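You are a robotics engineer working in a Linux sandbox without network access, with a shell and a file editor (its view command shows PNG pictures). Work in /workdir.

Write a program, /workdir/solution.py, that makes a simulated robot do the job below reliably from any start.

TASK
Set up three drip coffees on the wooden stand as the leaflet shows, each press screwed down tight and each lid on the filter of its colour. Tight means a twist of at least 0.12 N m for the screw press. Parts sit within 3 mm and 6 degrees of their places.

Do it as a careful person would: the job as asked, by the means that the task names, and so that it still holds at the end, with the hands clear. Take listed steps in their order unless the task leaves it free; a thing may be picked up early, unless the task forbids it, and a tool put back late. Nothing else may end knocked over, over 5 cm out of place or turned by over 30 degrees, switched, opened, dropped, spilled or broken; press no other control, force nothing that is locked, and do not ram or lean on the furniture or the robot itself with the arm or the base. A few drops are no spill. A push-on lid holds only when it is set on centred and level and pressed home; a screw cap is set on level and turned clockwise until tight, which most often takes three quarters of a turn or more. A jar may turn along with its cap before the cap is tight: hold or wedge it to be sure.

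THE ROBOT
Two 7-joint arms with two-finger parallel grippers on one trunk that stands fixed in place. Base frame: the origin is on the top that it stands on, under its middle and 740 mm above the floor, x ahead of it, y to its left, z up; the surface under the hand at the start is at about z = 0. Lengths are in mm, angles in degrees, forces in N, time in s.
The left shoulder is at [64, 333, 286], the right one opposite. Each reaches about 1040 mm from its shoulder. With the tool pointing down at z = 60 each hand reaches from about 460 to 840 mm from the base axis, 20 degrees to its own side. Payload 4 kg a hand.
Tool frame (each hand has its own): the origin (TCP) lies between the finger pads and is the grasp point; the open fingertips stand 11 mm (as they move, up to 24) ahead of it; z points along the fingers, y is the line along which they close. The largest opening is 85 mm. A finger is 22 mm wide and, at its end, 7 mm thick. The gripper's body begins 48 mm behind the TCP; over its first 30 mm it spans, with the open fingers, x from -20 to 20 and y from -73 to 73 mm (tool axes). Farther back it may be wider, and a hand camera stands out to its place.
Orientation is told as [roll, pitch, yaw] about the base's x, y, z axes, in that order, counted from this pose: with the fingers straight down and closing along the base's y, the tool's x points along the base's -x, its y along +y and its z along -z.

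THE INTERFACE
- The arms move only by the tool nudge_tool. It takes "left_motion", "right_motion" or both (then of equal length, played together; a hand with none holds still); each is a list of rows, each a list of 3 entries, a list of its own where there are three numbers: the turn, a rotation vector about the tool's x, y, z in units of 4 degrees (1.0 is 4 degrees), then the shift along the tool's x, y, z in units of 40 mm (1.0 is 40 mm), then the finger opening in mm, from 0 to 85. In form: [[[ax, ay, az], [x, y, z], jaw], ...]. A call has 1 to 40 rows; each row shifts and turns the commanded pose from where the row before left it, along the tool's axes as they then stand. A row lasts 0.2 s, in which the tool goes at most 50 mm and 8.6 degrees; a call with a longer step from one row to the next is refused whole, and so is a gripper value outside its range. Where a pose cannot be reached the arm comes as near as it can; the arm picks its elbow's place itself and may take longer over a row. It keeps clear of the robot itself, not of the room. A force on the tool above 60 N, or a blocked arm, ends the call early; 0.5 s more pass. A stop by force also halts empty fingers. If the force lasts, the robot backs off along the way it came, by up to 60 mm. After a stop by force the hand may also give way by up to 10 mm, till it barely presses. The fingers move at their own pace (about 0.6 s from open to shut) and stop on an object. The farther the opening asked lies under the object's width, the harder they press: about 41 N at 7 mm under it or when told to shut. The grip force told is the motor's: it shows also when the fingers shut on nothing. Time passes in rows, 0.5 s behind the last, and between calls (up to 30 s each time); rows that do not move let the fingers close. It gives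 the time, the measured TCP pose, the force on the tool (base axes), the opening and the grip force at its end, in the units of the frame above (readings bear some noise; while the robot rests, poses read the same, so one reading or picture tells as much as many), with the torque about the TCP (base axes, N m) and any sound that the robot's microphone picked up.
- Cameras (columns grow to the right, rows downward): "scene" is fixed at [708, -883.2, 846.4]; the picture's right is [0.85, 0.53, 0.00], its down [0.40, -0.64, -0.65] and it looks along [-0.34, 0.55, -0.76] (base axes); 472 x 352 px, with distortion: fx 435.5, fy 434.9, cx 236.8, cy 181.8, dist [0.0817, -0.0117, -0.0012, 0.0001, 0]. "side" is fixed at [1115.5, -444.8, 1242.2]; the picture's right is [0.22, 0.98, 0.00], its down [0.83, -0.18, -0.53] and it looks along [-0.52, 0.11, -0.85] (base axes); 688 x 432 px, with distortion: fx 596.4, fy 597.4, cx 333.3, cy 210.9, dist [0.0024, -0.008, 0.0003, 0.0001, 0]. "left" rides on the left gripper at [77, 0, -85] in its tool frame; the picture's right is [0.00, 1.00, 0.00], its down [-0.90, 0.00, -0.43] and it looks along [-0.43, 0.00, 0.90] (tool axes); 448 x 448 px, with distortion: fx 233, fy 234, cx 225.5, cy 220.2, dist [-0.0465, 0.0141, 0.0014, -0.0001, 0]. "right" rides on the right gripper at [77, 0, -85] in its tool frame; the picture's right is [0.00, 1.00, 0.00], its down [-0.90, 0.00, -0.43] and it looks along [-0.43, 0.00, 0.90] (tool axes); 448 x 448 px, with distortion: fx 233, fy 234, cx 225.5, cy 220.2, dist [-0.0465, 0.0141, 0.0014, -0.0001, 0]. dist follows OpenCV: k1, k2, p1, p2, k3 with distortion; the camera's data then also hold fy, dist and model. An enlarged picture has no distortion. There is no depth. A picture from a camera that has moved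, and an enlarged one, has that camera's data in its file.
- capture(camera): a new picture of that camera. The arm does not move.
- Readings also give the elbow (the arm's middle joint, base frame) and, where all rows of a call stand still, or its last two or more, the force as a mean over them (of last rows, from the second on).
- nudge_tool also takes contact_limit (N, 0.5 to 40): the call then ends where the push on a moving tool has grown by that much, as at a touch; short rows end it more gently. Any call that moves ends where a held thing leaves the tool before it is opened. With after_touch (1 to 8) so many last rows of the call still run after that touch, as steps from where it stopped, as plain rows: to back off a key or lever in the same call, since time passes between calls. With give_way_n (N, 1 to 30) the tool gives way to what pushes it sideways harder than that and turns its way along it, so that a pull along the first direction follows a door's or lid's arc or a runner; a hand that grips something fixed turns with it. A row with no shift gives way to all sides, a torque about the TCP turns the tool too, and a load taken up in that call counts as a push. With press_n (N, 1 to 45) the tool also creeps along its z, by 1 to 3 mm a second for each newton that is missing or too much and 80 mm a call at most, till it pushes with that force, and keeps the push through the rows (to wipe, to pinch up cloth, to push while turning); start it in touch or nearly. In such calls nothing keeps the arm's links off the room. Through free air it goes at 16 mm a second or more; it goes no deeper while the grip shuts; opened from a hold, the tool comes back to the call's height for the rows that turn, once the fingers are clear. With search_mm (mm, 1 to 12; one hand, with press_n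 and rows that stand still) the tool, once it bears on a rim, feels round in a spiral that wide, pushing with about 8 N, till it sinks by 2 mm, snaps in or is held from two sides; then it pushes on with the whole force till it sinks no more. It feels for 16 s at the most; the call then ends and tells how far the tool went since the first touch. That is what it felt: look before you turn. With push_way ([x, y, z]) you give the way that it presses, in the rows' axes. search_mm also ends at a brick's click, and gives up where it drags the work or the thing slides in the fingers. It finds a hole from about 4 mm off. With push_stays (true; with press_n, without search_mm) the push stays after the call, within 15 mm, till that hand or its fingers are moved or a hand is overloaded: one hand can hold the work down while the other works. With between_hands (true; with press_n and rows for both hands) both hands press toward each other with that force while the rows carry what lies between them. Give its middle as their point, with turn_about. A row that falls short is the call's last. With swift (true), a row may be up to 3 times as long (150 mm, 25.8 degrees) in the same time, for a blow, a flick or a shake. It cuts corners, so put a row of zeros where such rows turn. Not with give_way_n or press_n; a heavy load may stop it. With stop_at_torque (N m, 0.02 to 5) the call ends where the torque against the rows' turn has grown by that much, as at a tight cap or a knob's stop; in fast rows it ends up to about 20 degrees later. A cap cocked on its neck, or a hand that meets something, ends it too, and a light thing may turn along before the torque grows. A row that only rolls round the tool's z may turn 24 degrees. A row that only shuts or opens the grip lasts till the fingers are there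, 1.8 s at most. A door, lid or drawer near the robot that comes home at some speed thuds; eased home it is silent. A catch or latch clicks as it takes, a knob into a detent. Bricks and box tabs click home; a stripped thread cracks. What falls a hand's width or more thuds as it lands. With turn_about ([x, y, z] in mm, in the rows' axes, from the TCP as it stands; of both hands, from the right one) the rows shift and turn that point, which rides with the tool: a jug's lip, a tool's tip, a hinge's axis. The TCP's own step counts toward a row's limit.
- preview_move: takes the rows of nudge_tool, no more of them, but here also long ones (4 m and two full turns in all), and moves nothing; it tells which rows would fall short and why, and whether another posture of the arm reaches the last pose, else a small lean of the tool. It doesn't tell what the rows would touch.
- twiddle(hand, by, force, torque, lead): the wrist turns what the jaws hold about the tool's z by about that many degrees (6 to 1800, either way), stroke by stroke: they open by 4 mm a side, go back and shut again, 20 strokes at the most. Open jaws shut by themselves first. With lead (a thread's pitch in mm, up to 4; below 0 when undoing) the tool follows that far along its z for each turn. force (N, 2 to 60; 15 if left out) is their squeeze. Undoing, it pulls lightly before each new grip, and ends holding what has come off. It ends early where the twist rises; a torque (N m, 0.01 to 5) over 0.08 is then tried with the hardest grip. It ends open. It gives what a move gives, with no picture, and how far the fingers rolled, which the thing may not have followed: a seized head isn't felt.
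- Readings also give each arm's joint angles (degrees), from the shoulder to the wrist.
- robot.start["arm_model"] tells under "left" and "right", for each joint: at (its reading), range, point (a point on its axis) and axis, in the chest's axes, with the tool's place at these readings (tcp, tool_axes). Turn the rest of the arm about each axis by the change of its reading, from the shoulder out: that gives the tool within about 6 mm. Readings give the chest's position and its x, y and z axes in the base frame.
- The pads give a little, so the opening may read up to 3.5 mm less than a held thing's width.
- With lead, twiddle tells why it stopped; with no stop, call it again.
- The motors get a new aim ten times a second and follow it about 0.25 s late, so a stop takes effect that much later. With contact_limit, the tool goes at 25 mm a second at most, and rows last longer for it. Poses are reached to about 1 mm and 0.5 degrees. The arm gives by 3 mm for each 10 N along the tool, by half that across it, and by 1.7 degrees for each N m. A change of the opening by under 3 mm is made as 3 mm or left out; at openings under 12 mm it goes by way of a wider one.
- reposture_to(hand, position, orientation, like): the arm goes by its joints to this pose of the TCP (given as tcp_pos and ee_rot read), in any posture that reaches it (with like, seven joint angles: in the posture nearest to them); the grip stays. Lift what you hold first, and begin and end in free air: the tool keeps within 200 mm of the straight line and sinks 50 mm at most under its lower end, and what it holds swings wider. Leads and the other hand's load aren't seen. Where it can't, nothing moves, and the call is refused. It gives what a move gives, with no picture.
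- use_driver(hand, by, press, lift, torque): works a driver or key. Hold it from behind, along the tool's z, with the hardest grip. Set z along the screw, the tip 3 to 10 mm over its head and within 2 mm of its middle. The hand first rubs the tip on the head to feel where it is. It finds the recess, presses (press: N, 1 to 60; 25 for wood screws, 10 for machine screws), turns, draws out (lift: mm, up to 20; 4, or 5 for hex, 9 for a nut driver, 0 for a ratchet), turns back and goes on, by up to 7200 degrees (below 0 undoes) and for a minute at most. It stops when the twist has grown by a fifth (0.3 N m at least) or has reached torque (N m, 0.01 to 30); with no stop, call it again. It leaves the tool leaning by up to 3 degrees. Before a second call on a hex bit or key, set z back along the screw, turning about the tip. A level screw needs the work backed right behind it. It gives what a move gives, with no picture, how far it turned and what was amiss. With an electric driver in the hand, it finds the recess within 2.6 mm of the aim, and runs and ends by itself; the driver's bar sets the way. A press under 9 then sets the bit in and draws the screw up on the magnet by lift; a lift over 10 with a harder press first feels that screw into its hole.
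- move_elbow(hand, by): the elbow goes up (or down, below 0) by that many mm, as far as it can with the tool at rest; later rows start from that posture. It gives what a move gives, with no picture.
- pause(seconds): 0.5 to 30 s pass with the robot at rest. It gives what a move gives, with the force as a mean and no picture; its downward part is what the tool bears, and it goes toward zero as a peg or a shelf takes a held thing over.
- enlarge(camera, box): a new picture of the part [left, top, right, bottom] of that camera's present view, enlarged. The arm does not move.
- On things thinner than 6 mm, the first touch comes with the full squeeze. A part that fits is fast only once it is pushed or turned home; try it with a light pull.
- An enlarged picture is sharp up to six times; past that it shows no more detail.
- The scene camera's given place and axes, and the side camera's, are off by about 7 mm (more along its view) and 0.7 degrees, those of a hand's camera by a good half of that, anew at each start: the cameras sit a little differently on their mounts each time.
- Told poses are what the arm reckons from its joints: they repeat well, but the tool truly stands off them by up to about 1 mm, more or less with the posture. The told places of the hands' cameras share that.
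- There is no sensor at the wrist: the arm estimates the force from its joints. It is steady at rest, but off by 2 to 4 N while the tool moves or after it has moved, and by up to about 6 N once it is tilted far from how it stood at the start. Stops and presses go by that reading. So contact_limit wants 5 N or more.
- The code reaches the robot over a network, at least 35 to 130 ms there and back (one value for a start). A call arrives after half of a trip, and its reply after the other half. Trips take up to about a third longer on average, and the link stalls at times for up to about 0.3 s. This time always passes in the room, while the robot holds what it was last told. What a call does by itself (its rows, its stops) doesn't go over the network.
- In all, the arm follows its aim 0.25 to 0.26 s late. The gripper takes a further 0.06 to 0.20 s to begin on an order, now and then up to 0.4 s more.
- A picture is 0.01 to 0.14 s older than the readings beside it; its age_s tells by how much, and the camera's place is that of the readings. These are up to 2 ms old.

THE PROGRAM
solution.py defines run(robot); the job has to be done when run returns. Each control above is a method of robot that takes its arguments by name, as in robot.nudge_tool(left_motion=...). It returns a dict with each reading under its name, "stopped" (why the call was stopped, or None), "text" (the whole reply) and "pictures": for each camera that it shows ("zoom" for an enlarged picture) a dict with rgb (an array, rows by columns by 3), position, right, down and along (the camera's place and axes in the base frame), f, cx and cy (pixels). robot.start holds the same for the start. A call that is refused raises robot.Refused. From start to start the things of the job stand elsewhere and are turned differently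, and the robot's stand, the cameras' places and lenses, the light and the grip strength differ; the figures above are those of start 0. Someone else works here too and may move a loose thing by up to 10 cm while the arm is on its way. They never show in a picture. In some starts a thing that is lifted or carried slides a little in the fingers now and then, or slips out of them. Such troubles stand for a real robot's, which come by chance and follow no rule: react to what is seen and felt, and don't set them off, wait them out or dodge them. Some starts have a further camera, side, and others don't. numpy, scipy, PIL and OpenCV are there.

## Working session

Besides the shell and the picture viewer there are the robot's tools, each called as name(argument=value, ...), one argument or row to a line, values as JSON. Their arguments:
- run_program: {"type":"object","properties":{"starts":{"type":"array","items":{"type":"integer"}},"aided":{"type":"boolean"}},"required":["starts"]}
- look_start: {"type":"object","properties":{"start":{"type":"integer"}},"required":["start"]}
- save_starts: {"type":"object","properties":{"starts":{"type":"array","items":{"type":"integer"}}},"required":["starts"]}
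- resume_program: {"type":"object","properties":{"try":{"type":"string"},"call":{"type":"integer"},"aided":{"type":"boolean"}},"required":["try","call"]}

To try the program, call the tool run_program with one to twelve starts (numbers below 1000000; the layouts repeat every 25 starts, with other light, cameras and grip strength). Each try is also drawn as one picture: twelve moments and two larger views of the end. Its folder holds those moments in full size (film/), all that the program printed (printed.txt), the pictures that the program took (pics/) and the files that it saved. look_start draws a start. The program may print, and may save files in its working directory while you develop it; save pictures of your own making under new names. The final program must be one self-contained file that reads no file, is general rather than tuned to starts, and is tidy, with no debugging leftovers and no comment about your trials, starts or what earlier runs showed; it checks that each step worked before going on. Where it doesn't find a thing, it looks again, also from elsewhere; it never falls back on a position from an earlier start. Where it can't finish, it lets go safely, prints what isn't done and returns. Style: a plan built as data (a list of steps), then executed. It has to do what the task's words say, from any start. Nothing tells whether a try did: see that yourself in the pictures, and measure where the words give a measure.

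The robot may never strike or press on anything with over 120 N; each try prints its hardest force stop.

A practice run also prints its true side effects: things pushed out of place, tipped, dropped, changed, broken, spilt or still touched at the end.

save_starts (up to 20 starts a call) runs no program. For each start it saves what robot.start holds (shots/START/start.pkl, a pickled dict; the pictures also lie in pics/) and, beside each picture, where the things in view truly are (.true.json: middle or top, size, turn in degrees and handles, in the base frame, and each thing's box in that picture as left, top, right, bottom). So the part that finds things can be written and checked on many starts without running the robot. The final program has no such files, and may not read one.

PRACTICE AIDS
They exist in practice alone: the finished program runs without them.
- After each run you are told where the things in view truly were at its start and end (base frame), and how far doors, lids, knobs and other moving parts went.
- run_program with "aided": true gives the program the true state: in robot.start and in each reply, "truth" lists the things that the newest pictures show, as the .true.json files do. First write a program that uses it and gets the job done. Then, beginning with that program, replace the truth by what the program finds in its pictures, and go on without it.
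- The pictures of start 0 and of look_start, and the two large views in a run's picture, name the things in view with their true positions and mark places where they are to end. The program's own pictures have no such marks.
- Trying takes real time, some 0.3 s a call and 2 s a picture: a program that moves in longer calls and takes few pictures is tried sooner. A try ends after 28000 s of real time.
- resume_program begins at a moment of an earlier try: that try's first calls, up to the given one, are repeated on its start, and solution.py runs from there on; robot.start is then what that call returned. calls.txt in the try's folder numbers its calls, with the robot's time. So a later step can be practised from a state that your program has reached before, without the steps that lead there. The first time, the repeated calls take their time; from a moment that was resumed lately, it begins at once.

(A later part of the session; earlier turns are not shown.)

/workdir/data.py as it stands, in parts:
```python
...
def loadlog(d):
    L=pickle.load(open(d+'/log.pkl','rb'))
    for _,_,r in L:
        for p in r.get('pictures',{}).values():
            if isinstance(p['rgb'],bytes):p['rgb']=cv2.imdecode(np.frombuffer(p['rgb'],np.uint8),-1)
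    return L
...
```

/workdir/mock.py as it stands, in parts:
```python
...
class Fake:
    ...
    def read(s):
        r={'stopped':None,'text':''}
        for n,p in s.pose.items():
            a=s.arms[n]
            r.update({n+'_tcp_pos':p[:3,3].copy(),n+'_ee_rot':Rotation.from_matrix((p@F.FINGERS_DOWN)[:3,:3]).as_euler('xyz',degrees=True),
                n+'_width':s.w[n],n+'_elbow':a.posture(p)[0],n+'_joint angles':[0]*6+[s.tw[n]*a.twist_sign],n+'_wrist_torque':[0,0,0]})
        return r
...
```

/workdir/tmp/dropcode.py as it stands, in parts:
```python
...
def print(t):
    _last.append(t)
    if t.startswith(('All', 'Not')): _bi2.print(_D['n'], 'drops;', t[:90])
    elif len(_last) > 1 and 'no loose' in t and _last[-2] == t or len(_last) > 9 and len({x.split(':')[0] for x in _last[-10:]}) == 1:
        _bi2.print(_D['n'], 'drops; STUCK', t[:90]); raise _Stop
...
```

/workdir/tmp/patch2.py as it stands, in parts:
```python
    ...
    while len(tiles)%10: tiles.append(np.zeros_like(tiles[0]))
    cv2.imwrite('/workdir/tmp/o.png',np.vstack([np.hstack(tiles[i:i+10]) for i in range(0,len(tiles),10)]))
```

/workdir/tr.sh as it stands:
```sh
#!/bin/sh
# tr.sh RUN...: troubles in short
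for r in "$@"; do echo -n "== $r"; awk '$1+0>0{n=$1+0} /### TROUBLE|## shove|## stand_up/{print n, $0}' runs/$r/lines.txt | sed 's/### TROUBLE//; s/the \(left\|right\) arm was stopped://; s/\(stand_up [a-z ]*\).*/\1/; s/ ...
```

```bash
cd /workdir && cat data.py | head -30; python3 - <<'E'
import sys; sys.path.insert(0,'/workdir')
from data import *
ims=[]
for d,ids in (('045_start251',(100,112)),('045_start254',(173,184)),('045_start256',(167,176)),('045_start257',(98,110))):
    L=loadlog('runs/'+d)
    print(d,len(L))
    for i in ids:
        for k in (i,i-1,i+1):
            n,kw,r=L[k]
            if n=='enlarge': break
        print(k,n,list(r['pictures'].keys()) if 'pictures' in r else None)
E
ls runs/045_start251 runs/045_start251/pics | head -30
```

```text
import pickle,glob,json,cv2,numpy as np,os
def truth(s):
    T={}
    for f in glob.glob(f'/workdir/shots/{s}/pics/*.true.json'):
        for t in json.load(open(f))['things']: T[(t['name'],tuple(t['centre']))]=t
    return list(T.values())
def loadlog(d):
    L=pickle.load(open(d+'/log.pkl','rb'))
    for _,_,r in L:
        for p in r.get('pictures',{}).values():
            if isinstance(p['rgb'],bytes):p['rgb']=cv2.imdecode(np.frombuffer(p['rgb'],np.uint8),-1)
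    return L
def starts():
    for s in sorted(int(x) for x in os.listdir('/workdir/shots')):
        yield s,pickle.load(open(f'/workdir/shots/{s}/start.pkl','rb'))
045_start251 361
100 enlarge ['zoom']
112 enlarge ['zoom']
045_start254 396
173 enlarge ['zoom']
184 enlarge ['zoom']
045_start256 291
167 enlarge ['zoom']
176 enlarge ['zoom']
045_start257 699
98 enlarge ['zoom']
110 enlarge ['zoom']
runs/045_start251:
calls.txt
film
film.png
lines.txt
log.pkl
pics
printed.txt
solution.py

runs/045_start251/pics:
000_left.json
000_left.png
000_right.json
000_right.png
000_scene.json
000_scene.png
000_side.json
000_side.png
008_left.json
008_left.png
009_zoom.json
009_zoom.png
010_zoom.json
010_zoom.png
011_zoom.json
011_zoom.png
012_zoom.json
012_zoom.png
013_zoom.json
```

```bash
cd /workdir && python3 - <<'E'
import sys; sys.path.insert(0,'/workdir')
from data import *
ims=[]
for d,ids in (('045_start251',(100,112)),('045_start254',(173,184)),('045_start256',(167,176)),('045_start257',(98,110))):
    L=loadlog('runs/'+d)
    for i in ids:
        im=L[i][2]['pictures']['zoom']['rgb'][...,::-1]
        im=cv2.resize(im,(320,320)); cv2.putText(im,d[-3:]+':'+str(i),(4,18),0,.6,(0,0,255),2); ims.append(im)
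cv2.imwrite('tmp/o.png',np.vstack([np.hstack(ims[:4]),np.hstack(ims[4:])]))
E
grep -h "TRUE" runs/045_start254/lines.txt | grep "tilt [0-9]*$" | awk '$NF>5' | cut -c1-140 | head -5;  grep -h "TRUE" runs/045_start256/lines.txt | awk '$NF>5' | cut -c1-140 | head -5; grep -h "TRUE" runs/045_start257/lines.txt | awk '$NF>5' | cut -c1-140 | head -5; grep -h DROP runs/045_start25[1467]/lines.txt | cut -c1-100
```

```text
  # find_fallen glass at [126.90182378 -79.8711442 ] [102.7,-75.6,29.9] yaw 167 tilt 85.6 TRUE [103.0, -75.0] z-14.0 yaw 75.0 tilt 86
  # locate glass [286.5,-208.3,13.2] yaw -45 tilt 0.4 agree 0.18 TRUE [279.0, -233.0] z-5.0 yaw 26.0 tilt 53
  # locate glass [289.1,-205.1,17.8] yaw -45 tilt 1.9 agree 0.18 TRUE [279.0, -233.0] z-5.0 yaw 26.0 tilt 53
  # locate glass [121.7,-71.5,3.1] yaw 0 tilt 1.0 agree 0.30 TRUE [103.0, -75.0] z-14.0 yaw 75.0 tilt 86
  # locate glass [286.3,-229.3,17.8] yaw 0 tilt 0.3 agree 0.28 TRUE [279.0, -233.0] z-5.0 yaw 26.0 tilt 53
  # locate glass [370.7,-204.2,17.3] yaw -48 tilt 0.6 agree 0.27 TRUE [375.0, -199.0] z4.0 yaw 169.0 tilt 19
  # locate glass [371.6,-201.4,15.9] yaw 42 tilt 13.1 agree 0.41 TRUE [375.0, -199.0] z4.0 yaw 169.0 tilt 19
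  # locate glass [370.8,-204.3,16.1] yaw -0 tilt 1.1 agree 0.27 TRUE [375.0, -199.0] z4.0 yaw 169.0 tilt 19
  # locate glass [370.0,-209.1,19.9] yaw -90 tilt 12.8 agree 0.30 TRUE [375.0, -199.0] z4.0 yaw 169.0 tilt 19
  # locate glass [276.6,-103.0,17.7] yaw -48 tilt 1.8 agree 0.22 TRUE [283.0, -109.0] z4.0 yaw 147.0 tilt 24
  # locate glass [277.1,-107.2,21.2] yaw -78 tilt 12.0 agree 0.22 TRUE [283.0, -109.0] z4.0 yaw 147.0 tilt 24
  # locate glass [288.0,-116.6,24.7] yaw 0 tilt 0.6 agree 0.18 TRUE [283.0, -109.0] z4.0 yaw 147.0 tilt 24
  # locate glass [283.1,-108.1,22.6] yaw -60 tilt 12.2 agree 0.20 TRUE [283.0, -109.0] z4.0 yaw 147.0 tilt 24
  # find_fallen glass at [418.90581842  37.3616464 ] [439.1,50.9,28.6] yaw 34 tilt 85.3 TRUE [440.0, 52.0] z-13.0 yaw -43.0 tilt 86
### TROUBLE the left arm was stopped: DROP glass at [249. -81.  79.]
### TROUBLE the left arm was stopped: DROP glass at [190. -50. 116.]
### TROUBLE the left arm was stopped: DROP glass at [ 293. -196.   70.]
### TROUBLE the left arm was stopped: DROP glass at [480. -19.  94.]
### TROUBLE the left arm was stopped: DROP glass at [ 364. -210.  129.]
### TROUBLE the left arm was stopped: DROP glass at [273. -94.  68.]
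### TROUBLE the right arm was stopped: DROP glass at [349.  -3. 129.]
### TROUBLE the right arm was stopped: DROP red filter at [ 230. -159.  119.]
### TROUBLE the right arm was stopped: DROP gold filter at [275. 217.  61.]
### TROUBLE the left arm was stopped: DROP teal filter at [ 276. -200.  193.]
```

View /workdir/tmp/o.png

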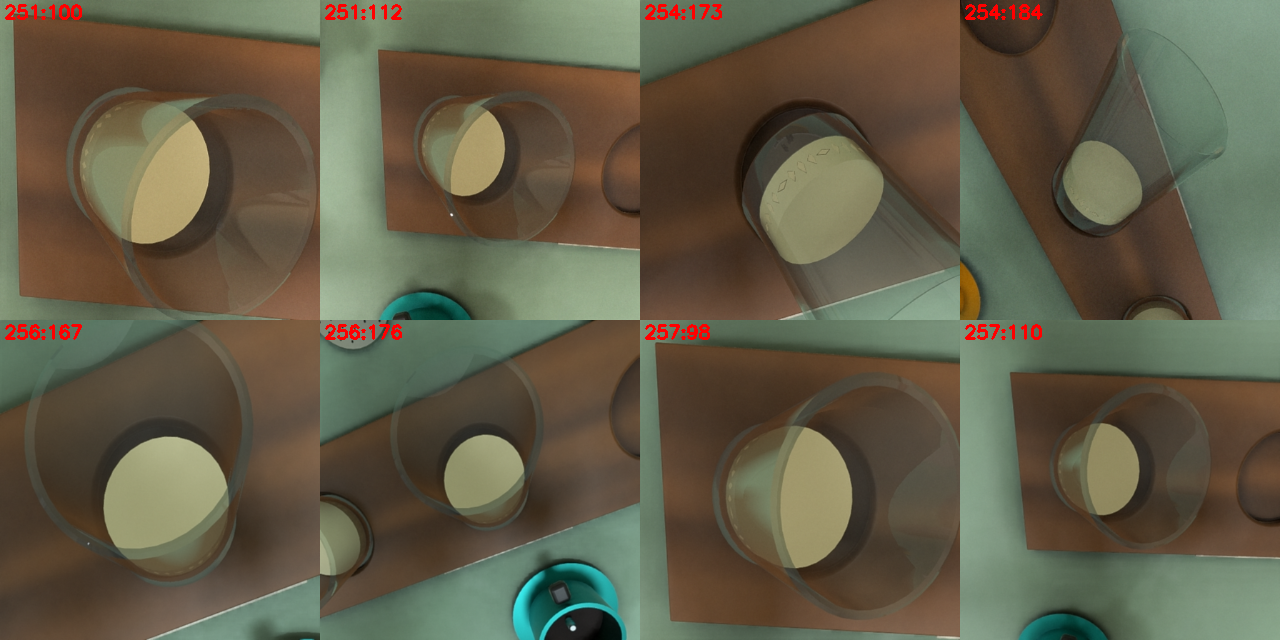

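```bash
cd /workdir && ./tr.sh 045_start255 045_start257 045_start258 | cut -c1-1500; awk '$1+0>0{n=$1+0} n>=460 && /find_fallen|## shove|TROUBLE/{print n,$0}' runs/045_start257/lines.txt | cut -c1-150 | head -14;  awk '$1+0>0{n=$1+0} /find_fallen|## shove|TROUBLE/{print n,$0}' runs/045_start255/lines.txt | cut -c1-150 | tail -16
```

```text
== 045_start255; 86 DROP glass at [ 270. -305. 82.]; 131 glass does not show in fingers; 141 glass caught on its way in; 149 glass does not show in fingers; 173 SLIP; 229 stand_up glass ; 244 glass had to be laid down elsewhere first; 258 stand_up glass ; 271 glass had to be laid down elsewhere first; 291 stand_up glass ; 320 DROP glass at [ 458. -234. 106.]; 366 stand_up glass ; 395 DROP glass at [ 497. -121. 65.]; 442 DROP red filter at [ 248. -119. 84.]; 472 SLIP; 527 DROP gold filter at [ 79. 180. 108.]; 548 stand_up gold filter ; 548 no hand gets at gold filter; 549 shove gold filter [10.9,206.0,45.2]; 570 stand_up gold filter ; 570 no hand gets at gold filter; 570 shove gold filter [-17.6,189.9,45.2]; 680 no loose filter is to be seen x2
== 045_start257; 89 DROP glass at [273. -94. 68.]; 112 glass lies askew; 112 shove glass [288.8,-112.7,22.0]; 150 hollow is not where it was; 170 glass is not where it was; 239 DROP glass at [349. -3. 129.]; 251 stand_up glass ; 311 DROP red filter at [ 230. -159. 119.]; 339 stand_up red filter ; 391 DROP gold filter at [275. 217. 61.]; 450 DROP teal filter at [ 276. -200. 193.]; 469 teal filter lies askew; 469 shove teal filter [306.2,-162.2,0.0]; 482 teal filter lies askew; 482 shove teal filter [306.9,-162.0,0.0]; 495 teal filter lies askew; 495 shove teal filter [306.2,-161.7,0.0]; 605 no loose filter is to be seen x2
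== 045_start258; 117 DROP glass at [303. -34. 83.]; 161 stand_up glass ; 193 DROP glass at [330. 11. 168.]; 206 stand_up glass ; 266 DROP red filter at [173. 156. 155.]; 326 DROP gold filter at [395. 18. 195.]; 342 stand_up gold filter ; 361 gold filter is not where it was; 385 SLIP; 442 DROP teal filter at [215. 1. 195.]; 500 DROP press at [ 208. -197. 118.]; 563 DROP press at [ 636. -147. 143.]; 608 stand_up press ; 625 press needs another grasp; 641 DROP press at [ 625. -217. 148.]; 660 stand_up press ; 667 SLIP
466   # find_fallen filter at [ 308.83467425 -164.41111116] None
469 ### TROUBLE the teal filter lies askew
469 ## shove teal filter [306.2,-162.2,0.0] yaw 0 tilt 0.0
479   # find_fallen filter at [ 305.07689142 -163.45527158] None
482 ### TROUBLE the teal filter lies askew
482 ## shove teal filter [306.9,-162.0,0.0] yaw 0 tilt 0.0
492   # find_fallen filter at [ 305.35348753 -163.06461323] None
495 ### TROUBLE the teal filter lies askew
495 ## shove teal filter [306.2,-161.7,0.0] yaw 0 tilt 0.0
505   # find_fallen filter at [ 305.12361952 -162.89573473] None
563   # find_fallen filter at [ 268.53540318 -172.21355518] None
605 ### TROUBLE no loose filter is to be seen
649   # find_fallen filter at [ 289.43647675 -153.07984974] None
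698 ### TROUBLE no loose filter is to be seen
271 ### TROUBLE the glass had to be laid down elsewhere first
290   # find_fallen glass at [671.42612748  95.64028249] [671.1,69.5,30.3] yaw -88 tilt 85.7 TRUE [672.0, 70.0] z-19.0 yaw -174.0 tilt 86
320 ### TROUBLE the right arm was stopped: DROP glass at [ 458. -234.  106.]
337   # find_fallen glass at [ 458.69942412 -237.90162394] None
395 ### TROUBLE the right arm was stopped: DROP glass at [ 497. -121.   65.]
442 ### TROUBLE the right arm was stopped: DROP red filter at [ 248. -119.   84.]
472 ### TROUBLE the right arm was stopped: stopped in row 4 (right hand): the held thing left the tool; the commanded pose is now the measured one
527 ### TROUBLE the right arm was stopped: DROP gold filter at [ 79. 180. 108.]
548   # find_fallen filter at [  6.97264461 237.30570614] [11.1,235.0,37.4] yaw -90 tilt 105.1 TRUE [11.0, 235.0] z-30.0 yaw -169.0 tilt 105
548 ### TROUBLE no hand gets at the gold filter
549 ## shove gold filter [10.9,206.0,45.2] yaw -90 tilt 105.1
570   # find_fallen filter at [ -7.96274583 220.88724628] [-8.4,217.3,37.3] yaw -108 tilt 105.1 TRUE [-8.0, 218.0] z-30.0 yaw 152.0 tilt 105
570 ### TROUBLE no hand gets at the gold filter
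570 ## shove gold filter [-17.6,189.9,45.2] yaw -108 tilt 105.1
680 ### TROUBLE no loose filter is to be seen
767 ### TROUBLE no loose filter is to be seen
```

```bash
cd /workdir && cat src/p3_arm.py
```

```text
# ------------------------------------------------------------------ the arms

UPPER_ARM, FOREARM, WRIST = 421.0, 314.4, 309.5
SPAN = (265.0, 718.0)       # shoulder to wrist, short of the elbow's limits
BEND = (14.0, 112.0)        # between forearm and tool
ROLL, TWIST = 100.0, 152.0  # of the forearm and of the last joint, either way
OPEN = 85.0
GIVE = 0.42                 # mm that a push of 1 N puts between the aim and the tool
STILL = [[0, 0, 0], [0, 0, 0]]
LOOKING_TURNS = (0, 45, -45, 90, -90)


def tip_ahead(opening):
    """How far the fingertips stand ahead of the TCP."""
    return np.interp(opening, [0, 20, 40, 60, 75, 85], [24.5, 24.0, 22.5, 19.0, 15.0, 11.0])


def chain(a, b, radius):
    """Balls (x, y, z, radius) along a line."""
    count = int(norm(np.subtract(b, a)) / radius) + 2
    return np.c_[np.linspace(a, b, count), np.full(count, radius)]


def moved_balls(pose, balls):
    return np.c_[apply(pose, balls[:, :3]), balls[:, 3]]


def hand_balls(opening):
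    """Balls that fill the fingers, the gripper, its cameras and the wrist (tool frame)."""
    half, tip = opening / 2, tip_ahead(opening)
    finger = [(-7, half + 4, tip - 4, 4), (7, half + 4, tip - 4, 4), (0, half + 7, tip - 14, 8),
              (0, half + 7, tip - 26, 10), (0, half + 12, tip - 42, 14), (0, half / 2 + 32, -40, 16),
              (0, half / 5 + 48, -72, 18), (0, 20, -62, 20), (58, 28, -155, 24)]
    body = [(0, 0, -100, 42), (-46, 0, -108, 24), (80, 0, -100, 22)]
    return np.vstack([finger, np.multiply(finger, [1, -1, 1, 1]), body,
                      chain([0, 0, -145], [0, 0, -WRIST], 48)])


MAST = np.vstack([[(0, 0, 25, 56), (-5, 0, 100, 50), (-110, 0, 900, 100)],
                  chain([0, 0, 130], [-150, 0, 800], 28)])


def tool_pose(place, yaw, pitch=0.0):
    """The fingers point down; with a positive pitch their tips lean to the camera's side."""
    return frame(place, yaw, pitch) @ FINGERS_DOWN


def line(start, goal):
    """Poses along a straight way."""
    shift, swing = goal[:3, 3] - start[:3, 3], turn_between(start, goal)
    count = int(max(norm(shift) / 30, norm(swing) / 7)) + 1
    return [shifted(start @ small_move(np.r_[0, 0, 0, swing * share]), shift * share)
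            for share in np.arange(1, count + 1) / count]


class Arm:
    """One arm: its readings, its camera, what it can reach, and its moves."""

    def __init__(self, robot, name, readings):
        self.robot, self.name, self.readings = robot, name, readings
        model = robot.start["arm_model"][name]
        self.shoulder = np.array([*model["point"][0][:2], readings["chest position"][2]])
        self.bearing_sign = np.sign(model["axis"][0][2])
        self.twist_sign = -np.sign(np.dot(model["axis"][6], np.array(model["tool_axes"])[:, 2]))
        self.lens = robot.start["pictures"][name]
        self.mount = inv(self.pose) @ camera_pose(self.lens)
        self.aim, self.jaw, self.load = self.pose, OPEN, None
        self.usable = True          # but not once its camera has failed to be calibrated
        self.rests = [self.pose]    # the farthest out of the way first
        self.trips = []             # its ways through free air since it last rested or touched a thing
        self.idle_twists = []       # what it reads with nothing to turn
        self.spotted = []           # things, with where its camera was

    def reading(self, what):
        return np.array(self.readings[f"{self.name}_{what}"], float)

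    @property
    def pose(self):
        return frame(self.reading("tcp_pos"), *self.reading("ee_rot")[::-1]) @ FINGERS_DOWN

    @property
    def twist(self):
        return self.reading("wrist_torque")[2]

    # what it sees

    def view(self, picture):
        return HandView(picture, self.pose, self.mount, self.lens, float(self.reading("width")))

    def look(self):
        return self.view(self.call("capture", camera=self.name)["pictures"][self.name])

    def zoom(self, points):
        """An enlarged picture of these points."""
        pixels = pinhole(self.lens, self.pose @ self.mount, points)
        size = np.array(self.lens["rgb"].shape[1::-1])
        half = int(np.clip(np.ptp(pixels, axis=0).max(), size.min() / 6, size.min()) / 2)
        middle = np.clip((pixels.min(axis=0) + pixels.max(axis=0)) / 2, half, size - half).astype(int)
        box = np.r_[middle - half, middle + half].tolist()
        return self.view(self.call("enlarge", camera=self.name, box=box)["pictures"]["zoom"])

    # what it can reach

    def polar(self, pose):
        """Bearing and radius of the wrist, height of the TCP, twist, pitch and roll of a pose."""
        wrist = pose[:3, 3] - WRIST * pose[:3, 2] - self.shoulder
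        roll, pitch, yaw = Rotation.from_matrix((pose @ FINGERS_DOWN)[:3, :3]).as_euler("xyz", degrees=True)
        bearing = heading(wrist)
        return np.array([bearing, norm(wrist[:2]), pose[2, 3], wrap(yaw - bearing - 180), pitch, roll])

    def from_polar(self, bearing, radius, height, twist=0.0, pitch=0.0, roll=0.0):
        """The pose with these values, drawn in or pushed out as far as the arm needs."""
        pose = frame((0, 0, height), bearing + twist + 180, pitch, roll) @ FINGERS_DOWN
        rise = height - WRIST * pose[2, 2] - self.shoulder[2]
        radius = np.clip(radius, *np.sqrt(np.maximum(np.square(SPAN) - rise ** 2, 1.0)) + [0.01, -0.01])
        way = np.array([np.cos(np.radians(bearing)), np.sin(np.radians(bearing))])
        pose[:2, 3] = self.shoulder[:2] + radius * way + WRIST * pose[:2, 2]
        return pose

    def raised(self, pose, by):
        return self.from_polar(*self.polar(pose) + [0, 0, by, 0, 0, 0])

    def resting(self, outward):
        """A pose high over all that the other arm does, turned so far away from that arm."""
        return self.from_polar(outward * np.sign(self.shoulder[1]), 240, 865, 0, 75)

    def over(self, place, twist=0.0):
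        """The upright pose at a place; with no twist the camera is on the far side."""
        return tool_pose(place, heading(place - self.shoulder) + 180 + twist)

    def hovering(self, place, twist=0.0):
        """Upright poses over a place or nearly so, the best first."""
        poses = (self.raised(self.over(place, twist + turn), rise) for rise in (0, 50) for turn in LOOKING_TURNS)
        return [pose for pose in poses if norm(pose[:2, 3] - place[:2]) < 70]

    def looking_down(self, place, twist=0.0):
        """Poses with the camera at a place, the best first."""
        yaw = heading(place - self.shoulder) + 180 + twist
        return [tool_pose(place, yaw + turn, pitch) @ frame(-self.mount[:3, 3])
                for pitch in (0, 25, -20, 45) for turn in LOOKING_TURNS]

    def posture(self, pose):
        """Elbow, wrist and strain with the elbow up; a strain over 1 is out of reach."""
        wrist = pose[:3, 3] - WRIST * pose[:3, 2]
        reach, way = norm(wrist - self.shoulder), unit(wrist - self.shoulder)
        along = np.clip((UPPER_ARM ** 2 - FOREARM ** 2 + reach ** 2) / (2 * reach), -UPPER_ARM, UPPER_ARM)
        elbow = self.shoulder + along * way + np.sqrt(UPPER_ARM ** 2 - along ** 2) * unit(UP - way * way[2])
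        forearm = pose[:3, :3].T @ unit(wrist - elbow)
        hinge = pose[:3, :3].T @ unit(np.cross(UP, way))
        bend = np.degrees(np.arccos(np.clip(forearm[2], -1, 1)))
        roll = heading([np.cross(hinge, forearm)[2], hinge[2]])
        strain = max(abs(2 * reach - sum(SPAN)) / np.ptp(SPAN), abs(2 * bend - sum(BEND)) / np.ptp(BEND),
                     abs(roll) / ROLL, abs(heading(forearm)) / TWIST, abs(heading(way)) / 150)
        return elbow, wrist, strain

    def column(self):
        return np.vstack([chain(self.shoulder * [1, 1, 0], self.shoulder, 50), (*self.shoulder, 62)])

    def links(self, pose):
        elbow, wrist, _ = self.posture(pose)
        return np.vstack([chain(self.shoulder + 60 * UP, elbow, 52), chain(elbow, wrist, 50)])

    def balls(self, pose):
        return np.vstack([self.column(), self.links(pose), moved_balls(pose, hand_balls(OPEN))])

    def sweep(self, goal, height, detour):
        """Yields poses that swing round the shoulder to a goal, at least so high and by three corners.

        The detour moves each corner by a bearing, a radius, a height and a twist.
        """
        first, last = self.polar(self.pose), self.polar(goal)
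        felt = self.twist_sign * self.reading("joint angles")[6]
        first[3] = felt + wrap(first[3] - felt)
        corners = np.array([first, first, (first + last) / 2, last, last])
        if self.load:
            corners[2, 2] = min(first[2], last[2])
        corners[1:4, :4] += detour
        corners[1:4, 2] = np.maximum(corners[1:4, 2], height)
        for a, b in zip(corners, corners[1:]):
            arc = np.radians(b[0] - a[0]) * max(a[1], b[1])
            count = int(max(norm([arc, *(b - a)[1:3]]) / 30, norm((b - a)[3:]) / 7)) + 1
            for values in np.linspace(a, b, count + 1)[1:]:
                if norm(b - a) > 1 and norm(values - last) > 1:
                    yield self.from_polar(*values)
        yield goal

    def can_follow(self, path):
        rows = self.rows(path[:-1:len(path) // 39 + 1] + path[-1:], step=1e4, turn=1e4)
        return "fall short" not in self.robot.preview_move(**{f"{self.name}_motion": rows})["text"]

    # its moves

    def rows(self, path, step=45.0, turn=8.0):
        rows, here = [], self.aim
        for goal in path:
            shift, swing = goal[:3, 3] - here[:3, 3], turn_between(here, goal)
            count = int(max(norm(shift) / step, norm(swing) / turn)) + 1
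            axes, each = here[:3, :3], Rotation.from_rotvec(swing / count, degrees=True).as_matrix()
            for _ in range(count):
                rows.append([list(swing / count / 4), list(axes.T @ shift / count / 40), self.jaw])
                axes = axes @ each
            here = goal
        return rows

    def call(self, control, **arguments):
        reply = getattr(self.robot, control)(**arguments)
        self.readings.update(reply)
        return reply

    def play(self, rows, goal, **options):
        """Runs rows that lead to a goal; returns why they stopped early, or None."""
        for at in range(0, len(rows), 40):
            stopped = self.call("nudge_tool", **{f"{self.name}_motion": rows[at:at + 40]}, **options)["stopped"]
            if stopped:
                break
        # Rows count from the arm's own aim, which the readings follow only to within a step of its motors.
        miss = np.r_[apply(inv(goal), self.pose[:3, 3]), turn_between(goal, self.pose)]
        arrived = not stopped and abs(miss).max() < 1.2
        self.aim = goal @ small_move(0.3 * miss) if arrived else self.pose
        return stopped

    def move(self, *path):
        """Moves through free air, and gently with a part in the fingers."""
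        rows = self.rows(path, 16.0, 7.0) if self.load else self.rows(path)
        stopped = self.play(rows + [STILL + [self.jaw]], path[-1])
        if stopped:
            raise Trouble(f"the {self.name} arm was stopped: {stopped}")

    def settle(self, goal):
        """Moves to a near pose, as exactly as the motors can."""
        for _ in range(3):
            self.move(goal)
            if norm(self.pose[:3, 3] - goal[:3, 3]) < 0.7 and norm(turn_between(self.pose, goal)) < 0.5:
                return
        if norm(self.pose[:3, 3] - goal[:3, 3]) > 2.0:
            raise Trouble(f"the {self.name} arm does not reach its aim")

    def feel(self, goal, step):
        """Moves gently till the goal or a touch; says whether it touched."""
        self.trips.clear()
        touched = self.play(self.rows([goal], step), goal, contact_limit=7)
        if not touched and norm(self.pose[:3, 3] - goal[:3, 3]) > 5:
            raise Trouble(f"the {self.name} arm falls short")
        return bool(touched)

    def set_jaw(self, opening):
        self.jaw = float(opening)
        self.play([STILL + [self.jaw]], self.aim)
        return float(self.reading("width"))

    def lift_elbow(self, leeway):
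        """Brings back an elbow that has wandered to the side."""
        if norm(self.reading("elbow") - self.posture(self.pose)[0]) > leeway:
            self.call("move_elbow", hand=self.name, by=300)


    def unwind(self):
        """Turns back an upright upper arm that has turned about itself, lest the shoulder flip over."""
        _, _, roll, elbow, _, wrist, _ = self.reading("joint angles").tolist()
        if abs(roll) > 25:
            like = [self.bearing_sign * self.polar(self.pose)[0], 10, 0, elbow, 0, wrist, 0]
            with suppress(self.robot.Refused):
                self.call("reposture_to", hand=self.name, position=self.reading("tcp_pos").tolist(),
                          orientation=self.reading("ee_rot").tolist(), like=like)
                self.aim = self.pose
```

```bash
cd /workdir && cat > tmp/pics.py <<'E'
import sys; sys.path.insert(0,'/workdir')
from data import *
ims=[]; cache={}
for a in sys.argv[1:]:
    d,i=a.split(':'); i=int(i)
    if d not in cache: cache={d:loadlog('runs/'+d)}
    L=cache[d]
    while not L[i][2].get('pictures') or L[i][0] not in('enlarge','capture'): i-=1
    im=list(L[i][2]['pictures'].values())[0]['rgb'][...,::-1]
    im=cv2.resize(im,(320,320)); cv2.putText(im,d[-3:]+':'+str(i),(4,18),0,.6,(0,0,255),2); ims.append(im)
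while len(ims)%4: ims.append(ims[0]*0)
cv2.imwrite('tmp/o.png',np.vstack([np.hstack(ims[k:k+4]) for k in range(0,len(ims),4)]))
E
grep -c . runs/044_start254/lines.txt; awk '$1+0>0{n=$1+0} /find_fallen.*None/{print n,$0}' runs/044_start254/lines.txt | cut -c1-80 | awk '{k=$4 int($7/20) ; if(!(k in s)){s[k]=1;print}}' | head -12
python3 - <<'E'
import sys; sys.path.insert(0,'/workdir')
import re,glob
for f in sorted(glob.glob('/workdir/runs/045_*/lines.txt')):
    q=[list(map(float,m.split(','))) for m in re.findall(r' q \[([^\]]*)\]',open(f).read())]
    import numpy as np; q=np.array(q); print(f[-22:-10],len(q),abs(q).max(axis=0).round(), open(f).read().count('reposture'))
E
```

```text
6880
147   # find_fallen glass at [ 627.56829181 -412.68535662] None
151   # find_fallen glass at [ 437.56829181 -586.68535662] None
337   # find_fallen filter at [ 553.04705021 -209.64127581] None
343   # find_fallen filter at [ 145.04705021 -153.64127581] None
357   # find_fallen filter at [ 139.63929604 -210.4433076 ] None
381   # find_fallen filter at [ 189.65632384 -211.21603597] None
398   # find_fallen filter at [ 562.54745152 -180.00848956] None
406   # find_fallen filter at [ 581.39986942 -235.14598012] None
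420   # find_fallen filter at [ 625.00726378 -217.66203528] None
712   # find_fallen filter at [ 173.34840851 -179.17116508] None
1035   # find_fallen filter at [ 538.9068067  -236.03270554] None
2859   # find_fallen filter at [ 119.88558788 -194.31394312] None
045_start251 129 [ 98.  42. 143.] 0
045_start254 143 [ 62.  48. 138.] 0
045_start255 333 [ 76.  82. 167.] 0
045_start256 112 [ 53.  26. 150.] 0
045_start257 281 [ 81.  39. 141.] 0
045_start258 357 [ 60.  54. 136.] 0
```

```bash
cd /workdir && grep -c reposture runs/045_*/calls.txt; cat src/dev_rec.py | head -70; python3 tmp/pics.py 045_start257:466 045_start257:467 044_start254:357 044_start254:381 044_start254:712 044_start254:2859 045_start255:548 045_start255:570
```

```text
runs/045_start251/calls.txt:4
runs/045_start254/calls.txt:3
runs/045_start255/calls.txt:2
runs/045_start256/calls.txt:2
runs/045_start257/calls.txt:5
runs/045_start258/calls.txt:5


# ---- dev recorder
import pickle as _pk, builtins as _bi, time as _tm
class _Rec:
    def __init__(s,robot):
        s._r=robot;s.start=robot.start;s.Refused=robot.Refused;s.log=[('start',{},robot.start)];s.f=open('lines.txt','w');s.n=0;s.truth=None
    def note(s,*a): _bi.print(*a,file=s.f,flush=True)
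    def __getattr__(s,name):
        def f(**kw):
            r=getattr(s._r,name)(**kw);s.n+=1
            s.log.append((name,kw,{k:v for k,v in r.items() if k!='truth' or name in('capture','enlarge')}))
            if name in('capture','enlarge'): s.truth=r.get('truth')
            h='left' if 'left_motion' in kw or kw.get('hand')=='left' else 'right'
            opt={k:v for k,v in kw.items() if 'motion' not in k}
            if h+'_tcp_pos' in r and name not in('capture','enlarge','preview_move'):
                ex={k:v for k,v in r.items() if not k.startswith(('left','right','chest','stopped ')) and k not in('t','text','pictures','truth','arm_model') and v is not None}
                s.note(s.n,name[:5],h[0],len(kw.get(h+'_motion',[])),opt or '','t',r['t'],r[h+'_tcp_pos'],r[h+'_ee_rot'],'F',r[h+'_ft_force'],'Tz',r[h+'_wrist_torque'][2],'w',r[h+'_width'],r[h+'_finger_force'],'q',[round(v) for v in r[h+'_joint angles']][2::2],str(ex)[:170] if ex else '')
            elif name!='preview_move' or 'fall short' in r['text']: s.note(s.n,name,opt,r['text'][:200].replace('\n',' ') if name=='preview_move' else '')
            return r
        return f
    def save(s):
        for _,_,r in s.log:
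            r['pictures']={k:dict(p,rgb=cv2.imencode('.png',p['rgb'])[1].tobytes()) for k,p in r.get('pictures',{}).items()}
        _pk.dump(s.log,open('log.pkl','wb'))
_run=run
def _pose(p): return f"[{p[0,3]:.1f},{p[1,3]:.1f},{p[2,3]:.1f}] yaw {yaw_of(p):.0f} tilt {tilt_of(p):.1f}"
def _instrument(rec):
    G=globals()
    def tru(p,kind):
        T=[t for t in rec.truth or [] if t['name'].endswith(kind) and norm(np.array(t['centre'][:2])-p[:2,3])<30]
        return ''.join(f" TRUE {t['centre'][:2]} z{t['foot_top_z'][0]} yaw {t['yaw']} tilt {t['tilt']}" for t in T)
    def wrapf(owner,name,show,before=None):
        f=owner[name] if isinstance(owner,dict) else getattr(owner,name)
        def g(*a,**k):
            if before: rec.note('##',name,before(a))
            r=f(*a,**k)
            if show: rec.note('  #',name,show(a,r))
            return r
        owner.__setitem__(name,g) if isinstance(owner,dict) else setattr(owner,name,g)
    wrapf(G,'locate',lambda a,r:f"{a[1]} {_pose(r[0])} agree {r[1]:.2f}"+tru(r[0],a[1]))
    wrapf(G,'locate_holes',lambda a,r:_pose(r[0])+f" n {r[1]}"+tru(r[0],'press'))
    wrapf(G,'identify',lambda a,r:f"spot {a[1]} {a[1].pose[:2,3]} -> {r}")
    wrapf(G,'ear_turn',lambda a,r:f"{wrap(yaw_of(a[1])+(np.nan if r is None else r),180):.1f}"+tru(a[1],'filter'))
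    wrapf(G,'solve_mounting',lambda a,r:f"{r[0][:3,3].round(2)} {turn_between(np.eye(4),r[0]).round(2)} misfit {r[1]:.3f}")
    wrapf(Job,'take',None,lambda a:f"{a[1].name} {a[2].thing} {_pose(a[2].thing.pose)} w {a[2].grip.width} turn {a[2].turn} polar {a[1].polar(a[2].grasp).round()}")
    wrapf(Job,'choose_stroke',lambda a,r:f"{r[0].name} {r[0].polar(r[1]).round()}")
    wrapf(Job,'find_walls',lambda a,r:f"{_pose(a[0].room.leaflet)} {a[0].room.corner.round()} {[m.polar(m.rests[0])[0].round() for m in a[0].arms.values()]}")
    wrapf(G,'find_fallen',lambda a,r:f"{a[1]} at {a[3][:2,3]} "+('None' if r is None else _pose(r@frame((0,0,KINDS[a[1]].height/2)))+tru(r@frame((0,0,KINDS[a[1]].height/2)),a[1])))
    wrapf(Job,'choose_move',lambda a,r:f"{r[0].name} {r[1].thing} polar {r[0].polar(r[1].grasp).round()} -> {r[0].polar(r[2][0]).round()} {_pose(r[2][0]@inv(r[1].hold))} of {len(r[2])}")
    wrapf(Job,'shove',lambda a,r:'done',lambda a:f"{a[1]} {_pose(a[1].pose)}")
    wrapf(Job,'stand_up',None,lambda a:f"{a[1]} {_pose(a[1].pose)}")
    wrapf(Job,'measure_seat',lambda a,r:_pose(r))
    wrapf(Job,'measure_load',lambda a,r:'hold '+str(a[1].load.hold[:3,3].round(1)))
    wrapf(Job,'shows_label',lambda a,r:f"{_pose(a[1])} {r}")
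    wrapf(Driver,'tighten',None,lambda a:np.mean(a[0].arm.idle_twists[-30:]).round(3))
    wrapf(G,'fit_stand',lambda a,r:_pose(r[0])+f' agree {r[1]:.2f}'+tru(r[0],'stand'))
    wrapf(Driver,'align',None,lambda a:a[1])
    wrapf(Driver,'centre',None,lambda a:a[0].cup.pose[:2,3].round(1))
    at=G['attempt']
    def attempt(robot,action,*a):
        rec.note('###',action.__name__,a[1:] if a and isinstance(a[0],Job) else '','cpu',round(_tm.process_time()))
        r=at(robot,action,*a)
        if r: rec.note('### TROUBLE',r.args[0])
        return r
    G['attempt']=attempt
def run(robot):
    rec=_Rec(robot);_instrument(rec)
    try: _run(rec)
    finally: rec.save()
```

View /workdir/tmp/o.png

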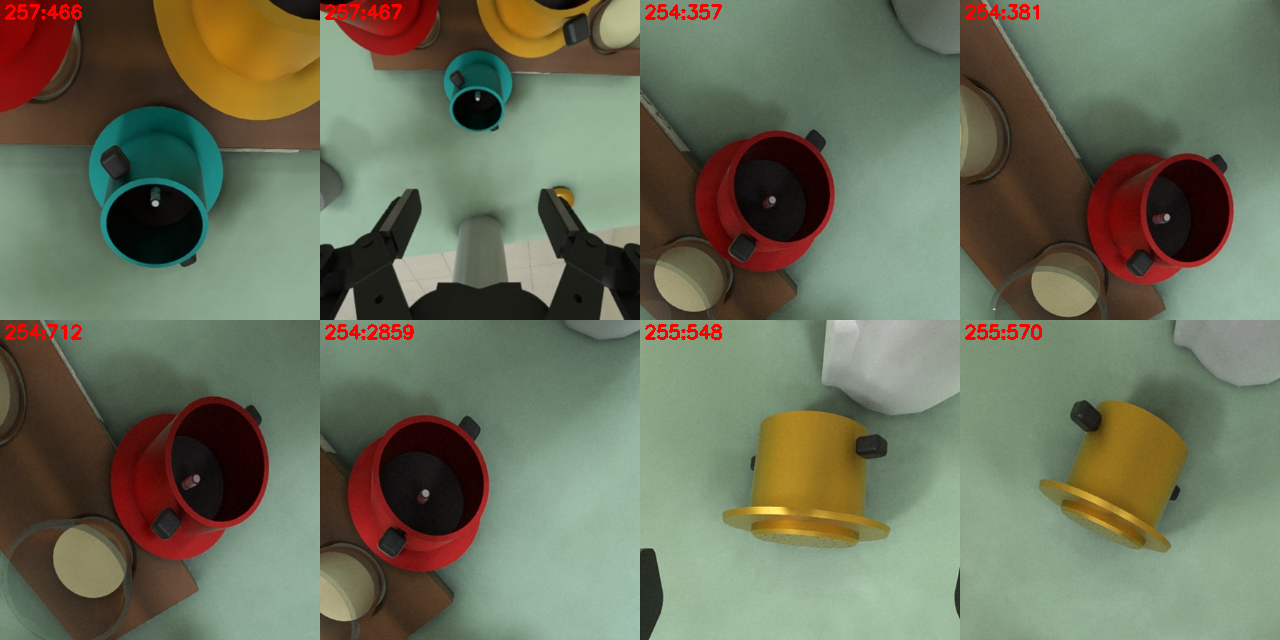

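```bash
cd /workdir && for r in runs/044_* runs/045_* runs/043_* runs/042_* runs/033_* runs/032_* runs/031_*; do f=$r/lines.txt; [ -f $f ] || continue; o=$(grep -h "TRUE" $f | python3 -c "
import sys,re
seen=[]
for l in sys.stdin:
    k=l.split()[2]
    if k not in('glass','filter','lid'): k='press' if ('holes' in l or 'press' in l) else None
    if not k: continue
    for x,y,z,t in re.findall(r'TRUE \[([-\d.]+), ([-\d.]+)\] z([-\d.]+) yaw [-\d.]+ tilt (\d+)',l):
        x,y,z,t=map(float,(x,y,z,t))
        if t>9 and z<30 and not any(k==a and abs(t-b)<3 and abs(x-c)+abs(y-d)<25 for a,b,c,d in seen): seen.append((k,t,x,y))
print(' '.join(f'{k[:2]}{t:.0f}' for k,t,_,_ in seen))
"); [ -n "$o" ] && echo "${r#runs/}: $o"; done
```

```text
044_start251: gl86 gl84 gl86 fi17
044_start252: gl86 pr107
044_start253: gl86 gl86 gl86 pr107 pr107 li136
044_start254: gl86 gl86 gl86 fi26 li38
044_start255: gl86 gl86 gl86
044_start256: gl101
044_start258: gl31
045_start251: gl25 gl36 gl68 gl60 gl63
045_start254: gl86 gl53 gl53 gl52
045_start255: gl86 gl86 gl86 gl86 fi105 fi105
045_start256: gl19
045_start257: gl24 gl86 fi105 fi27
045_start258: gl86 gl86 fi105 pr116 pr116
043_start226: gl86
043_start234: pr116
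043_start238: fi105
042_start218: fi105 fi105
033_start151: pr116
032_start102: li136 li136
032_start125: fi105
032_start137: gl13 pr107 pr109
031_start104: gl86
031_start109: pr111 pr110
```

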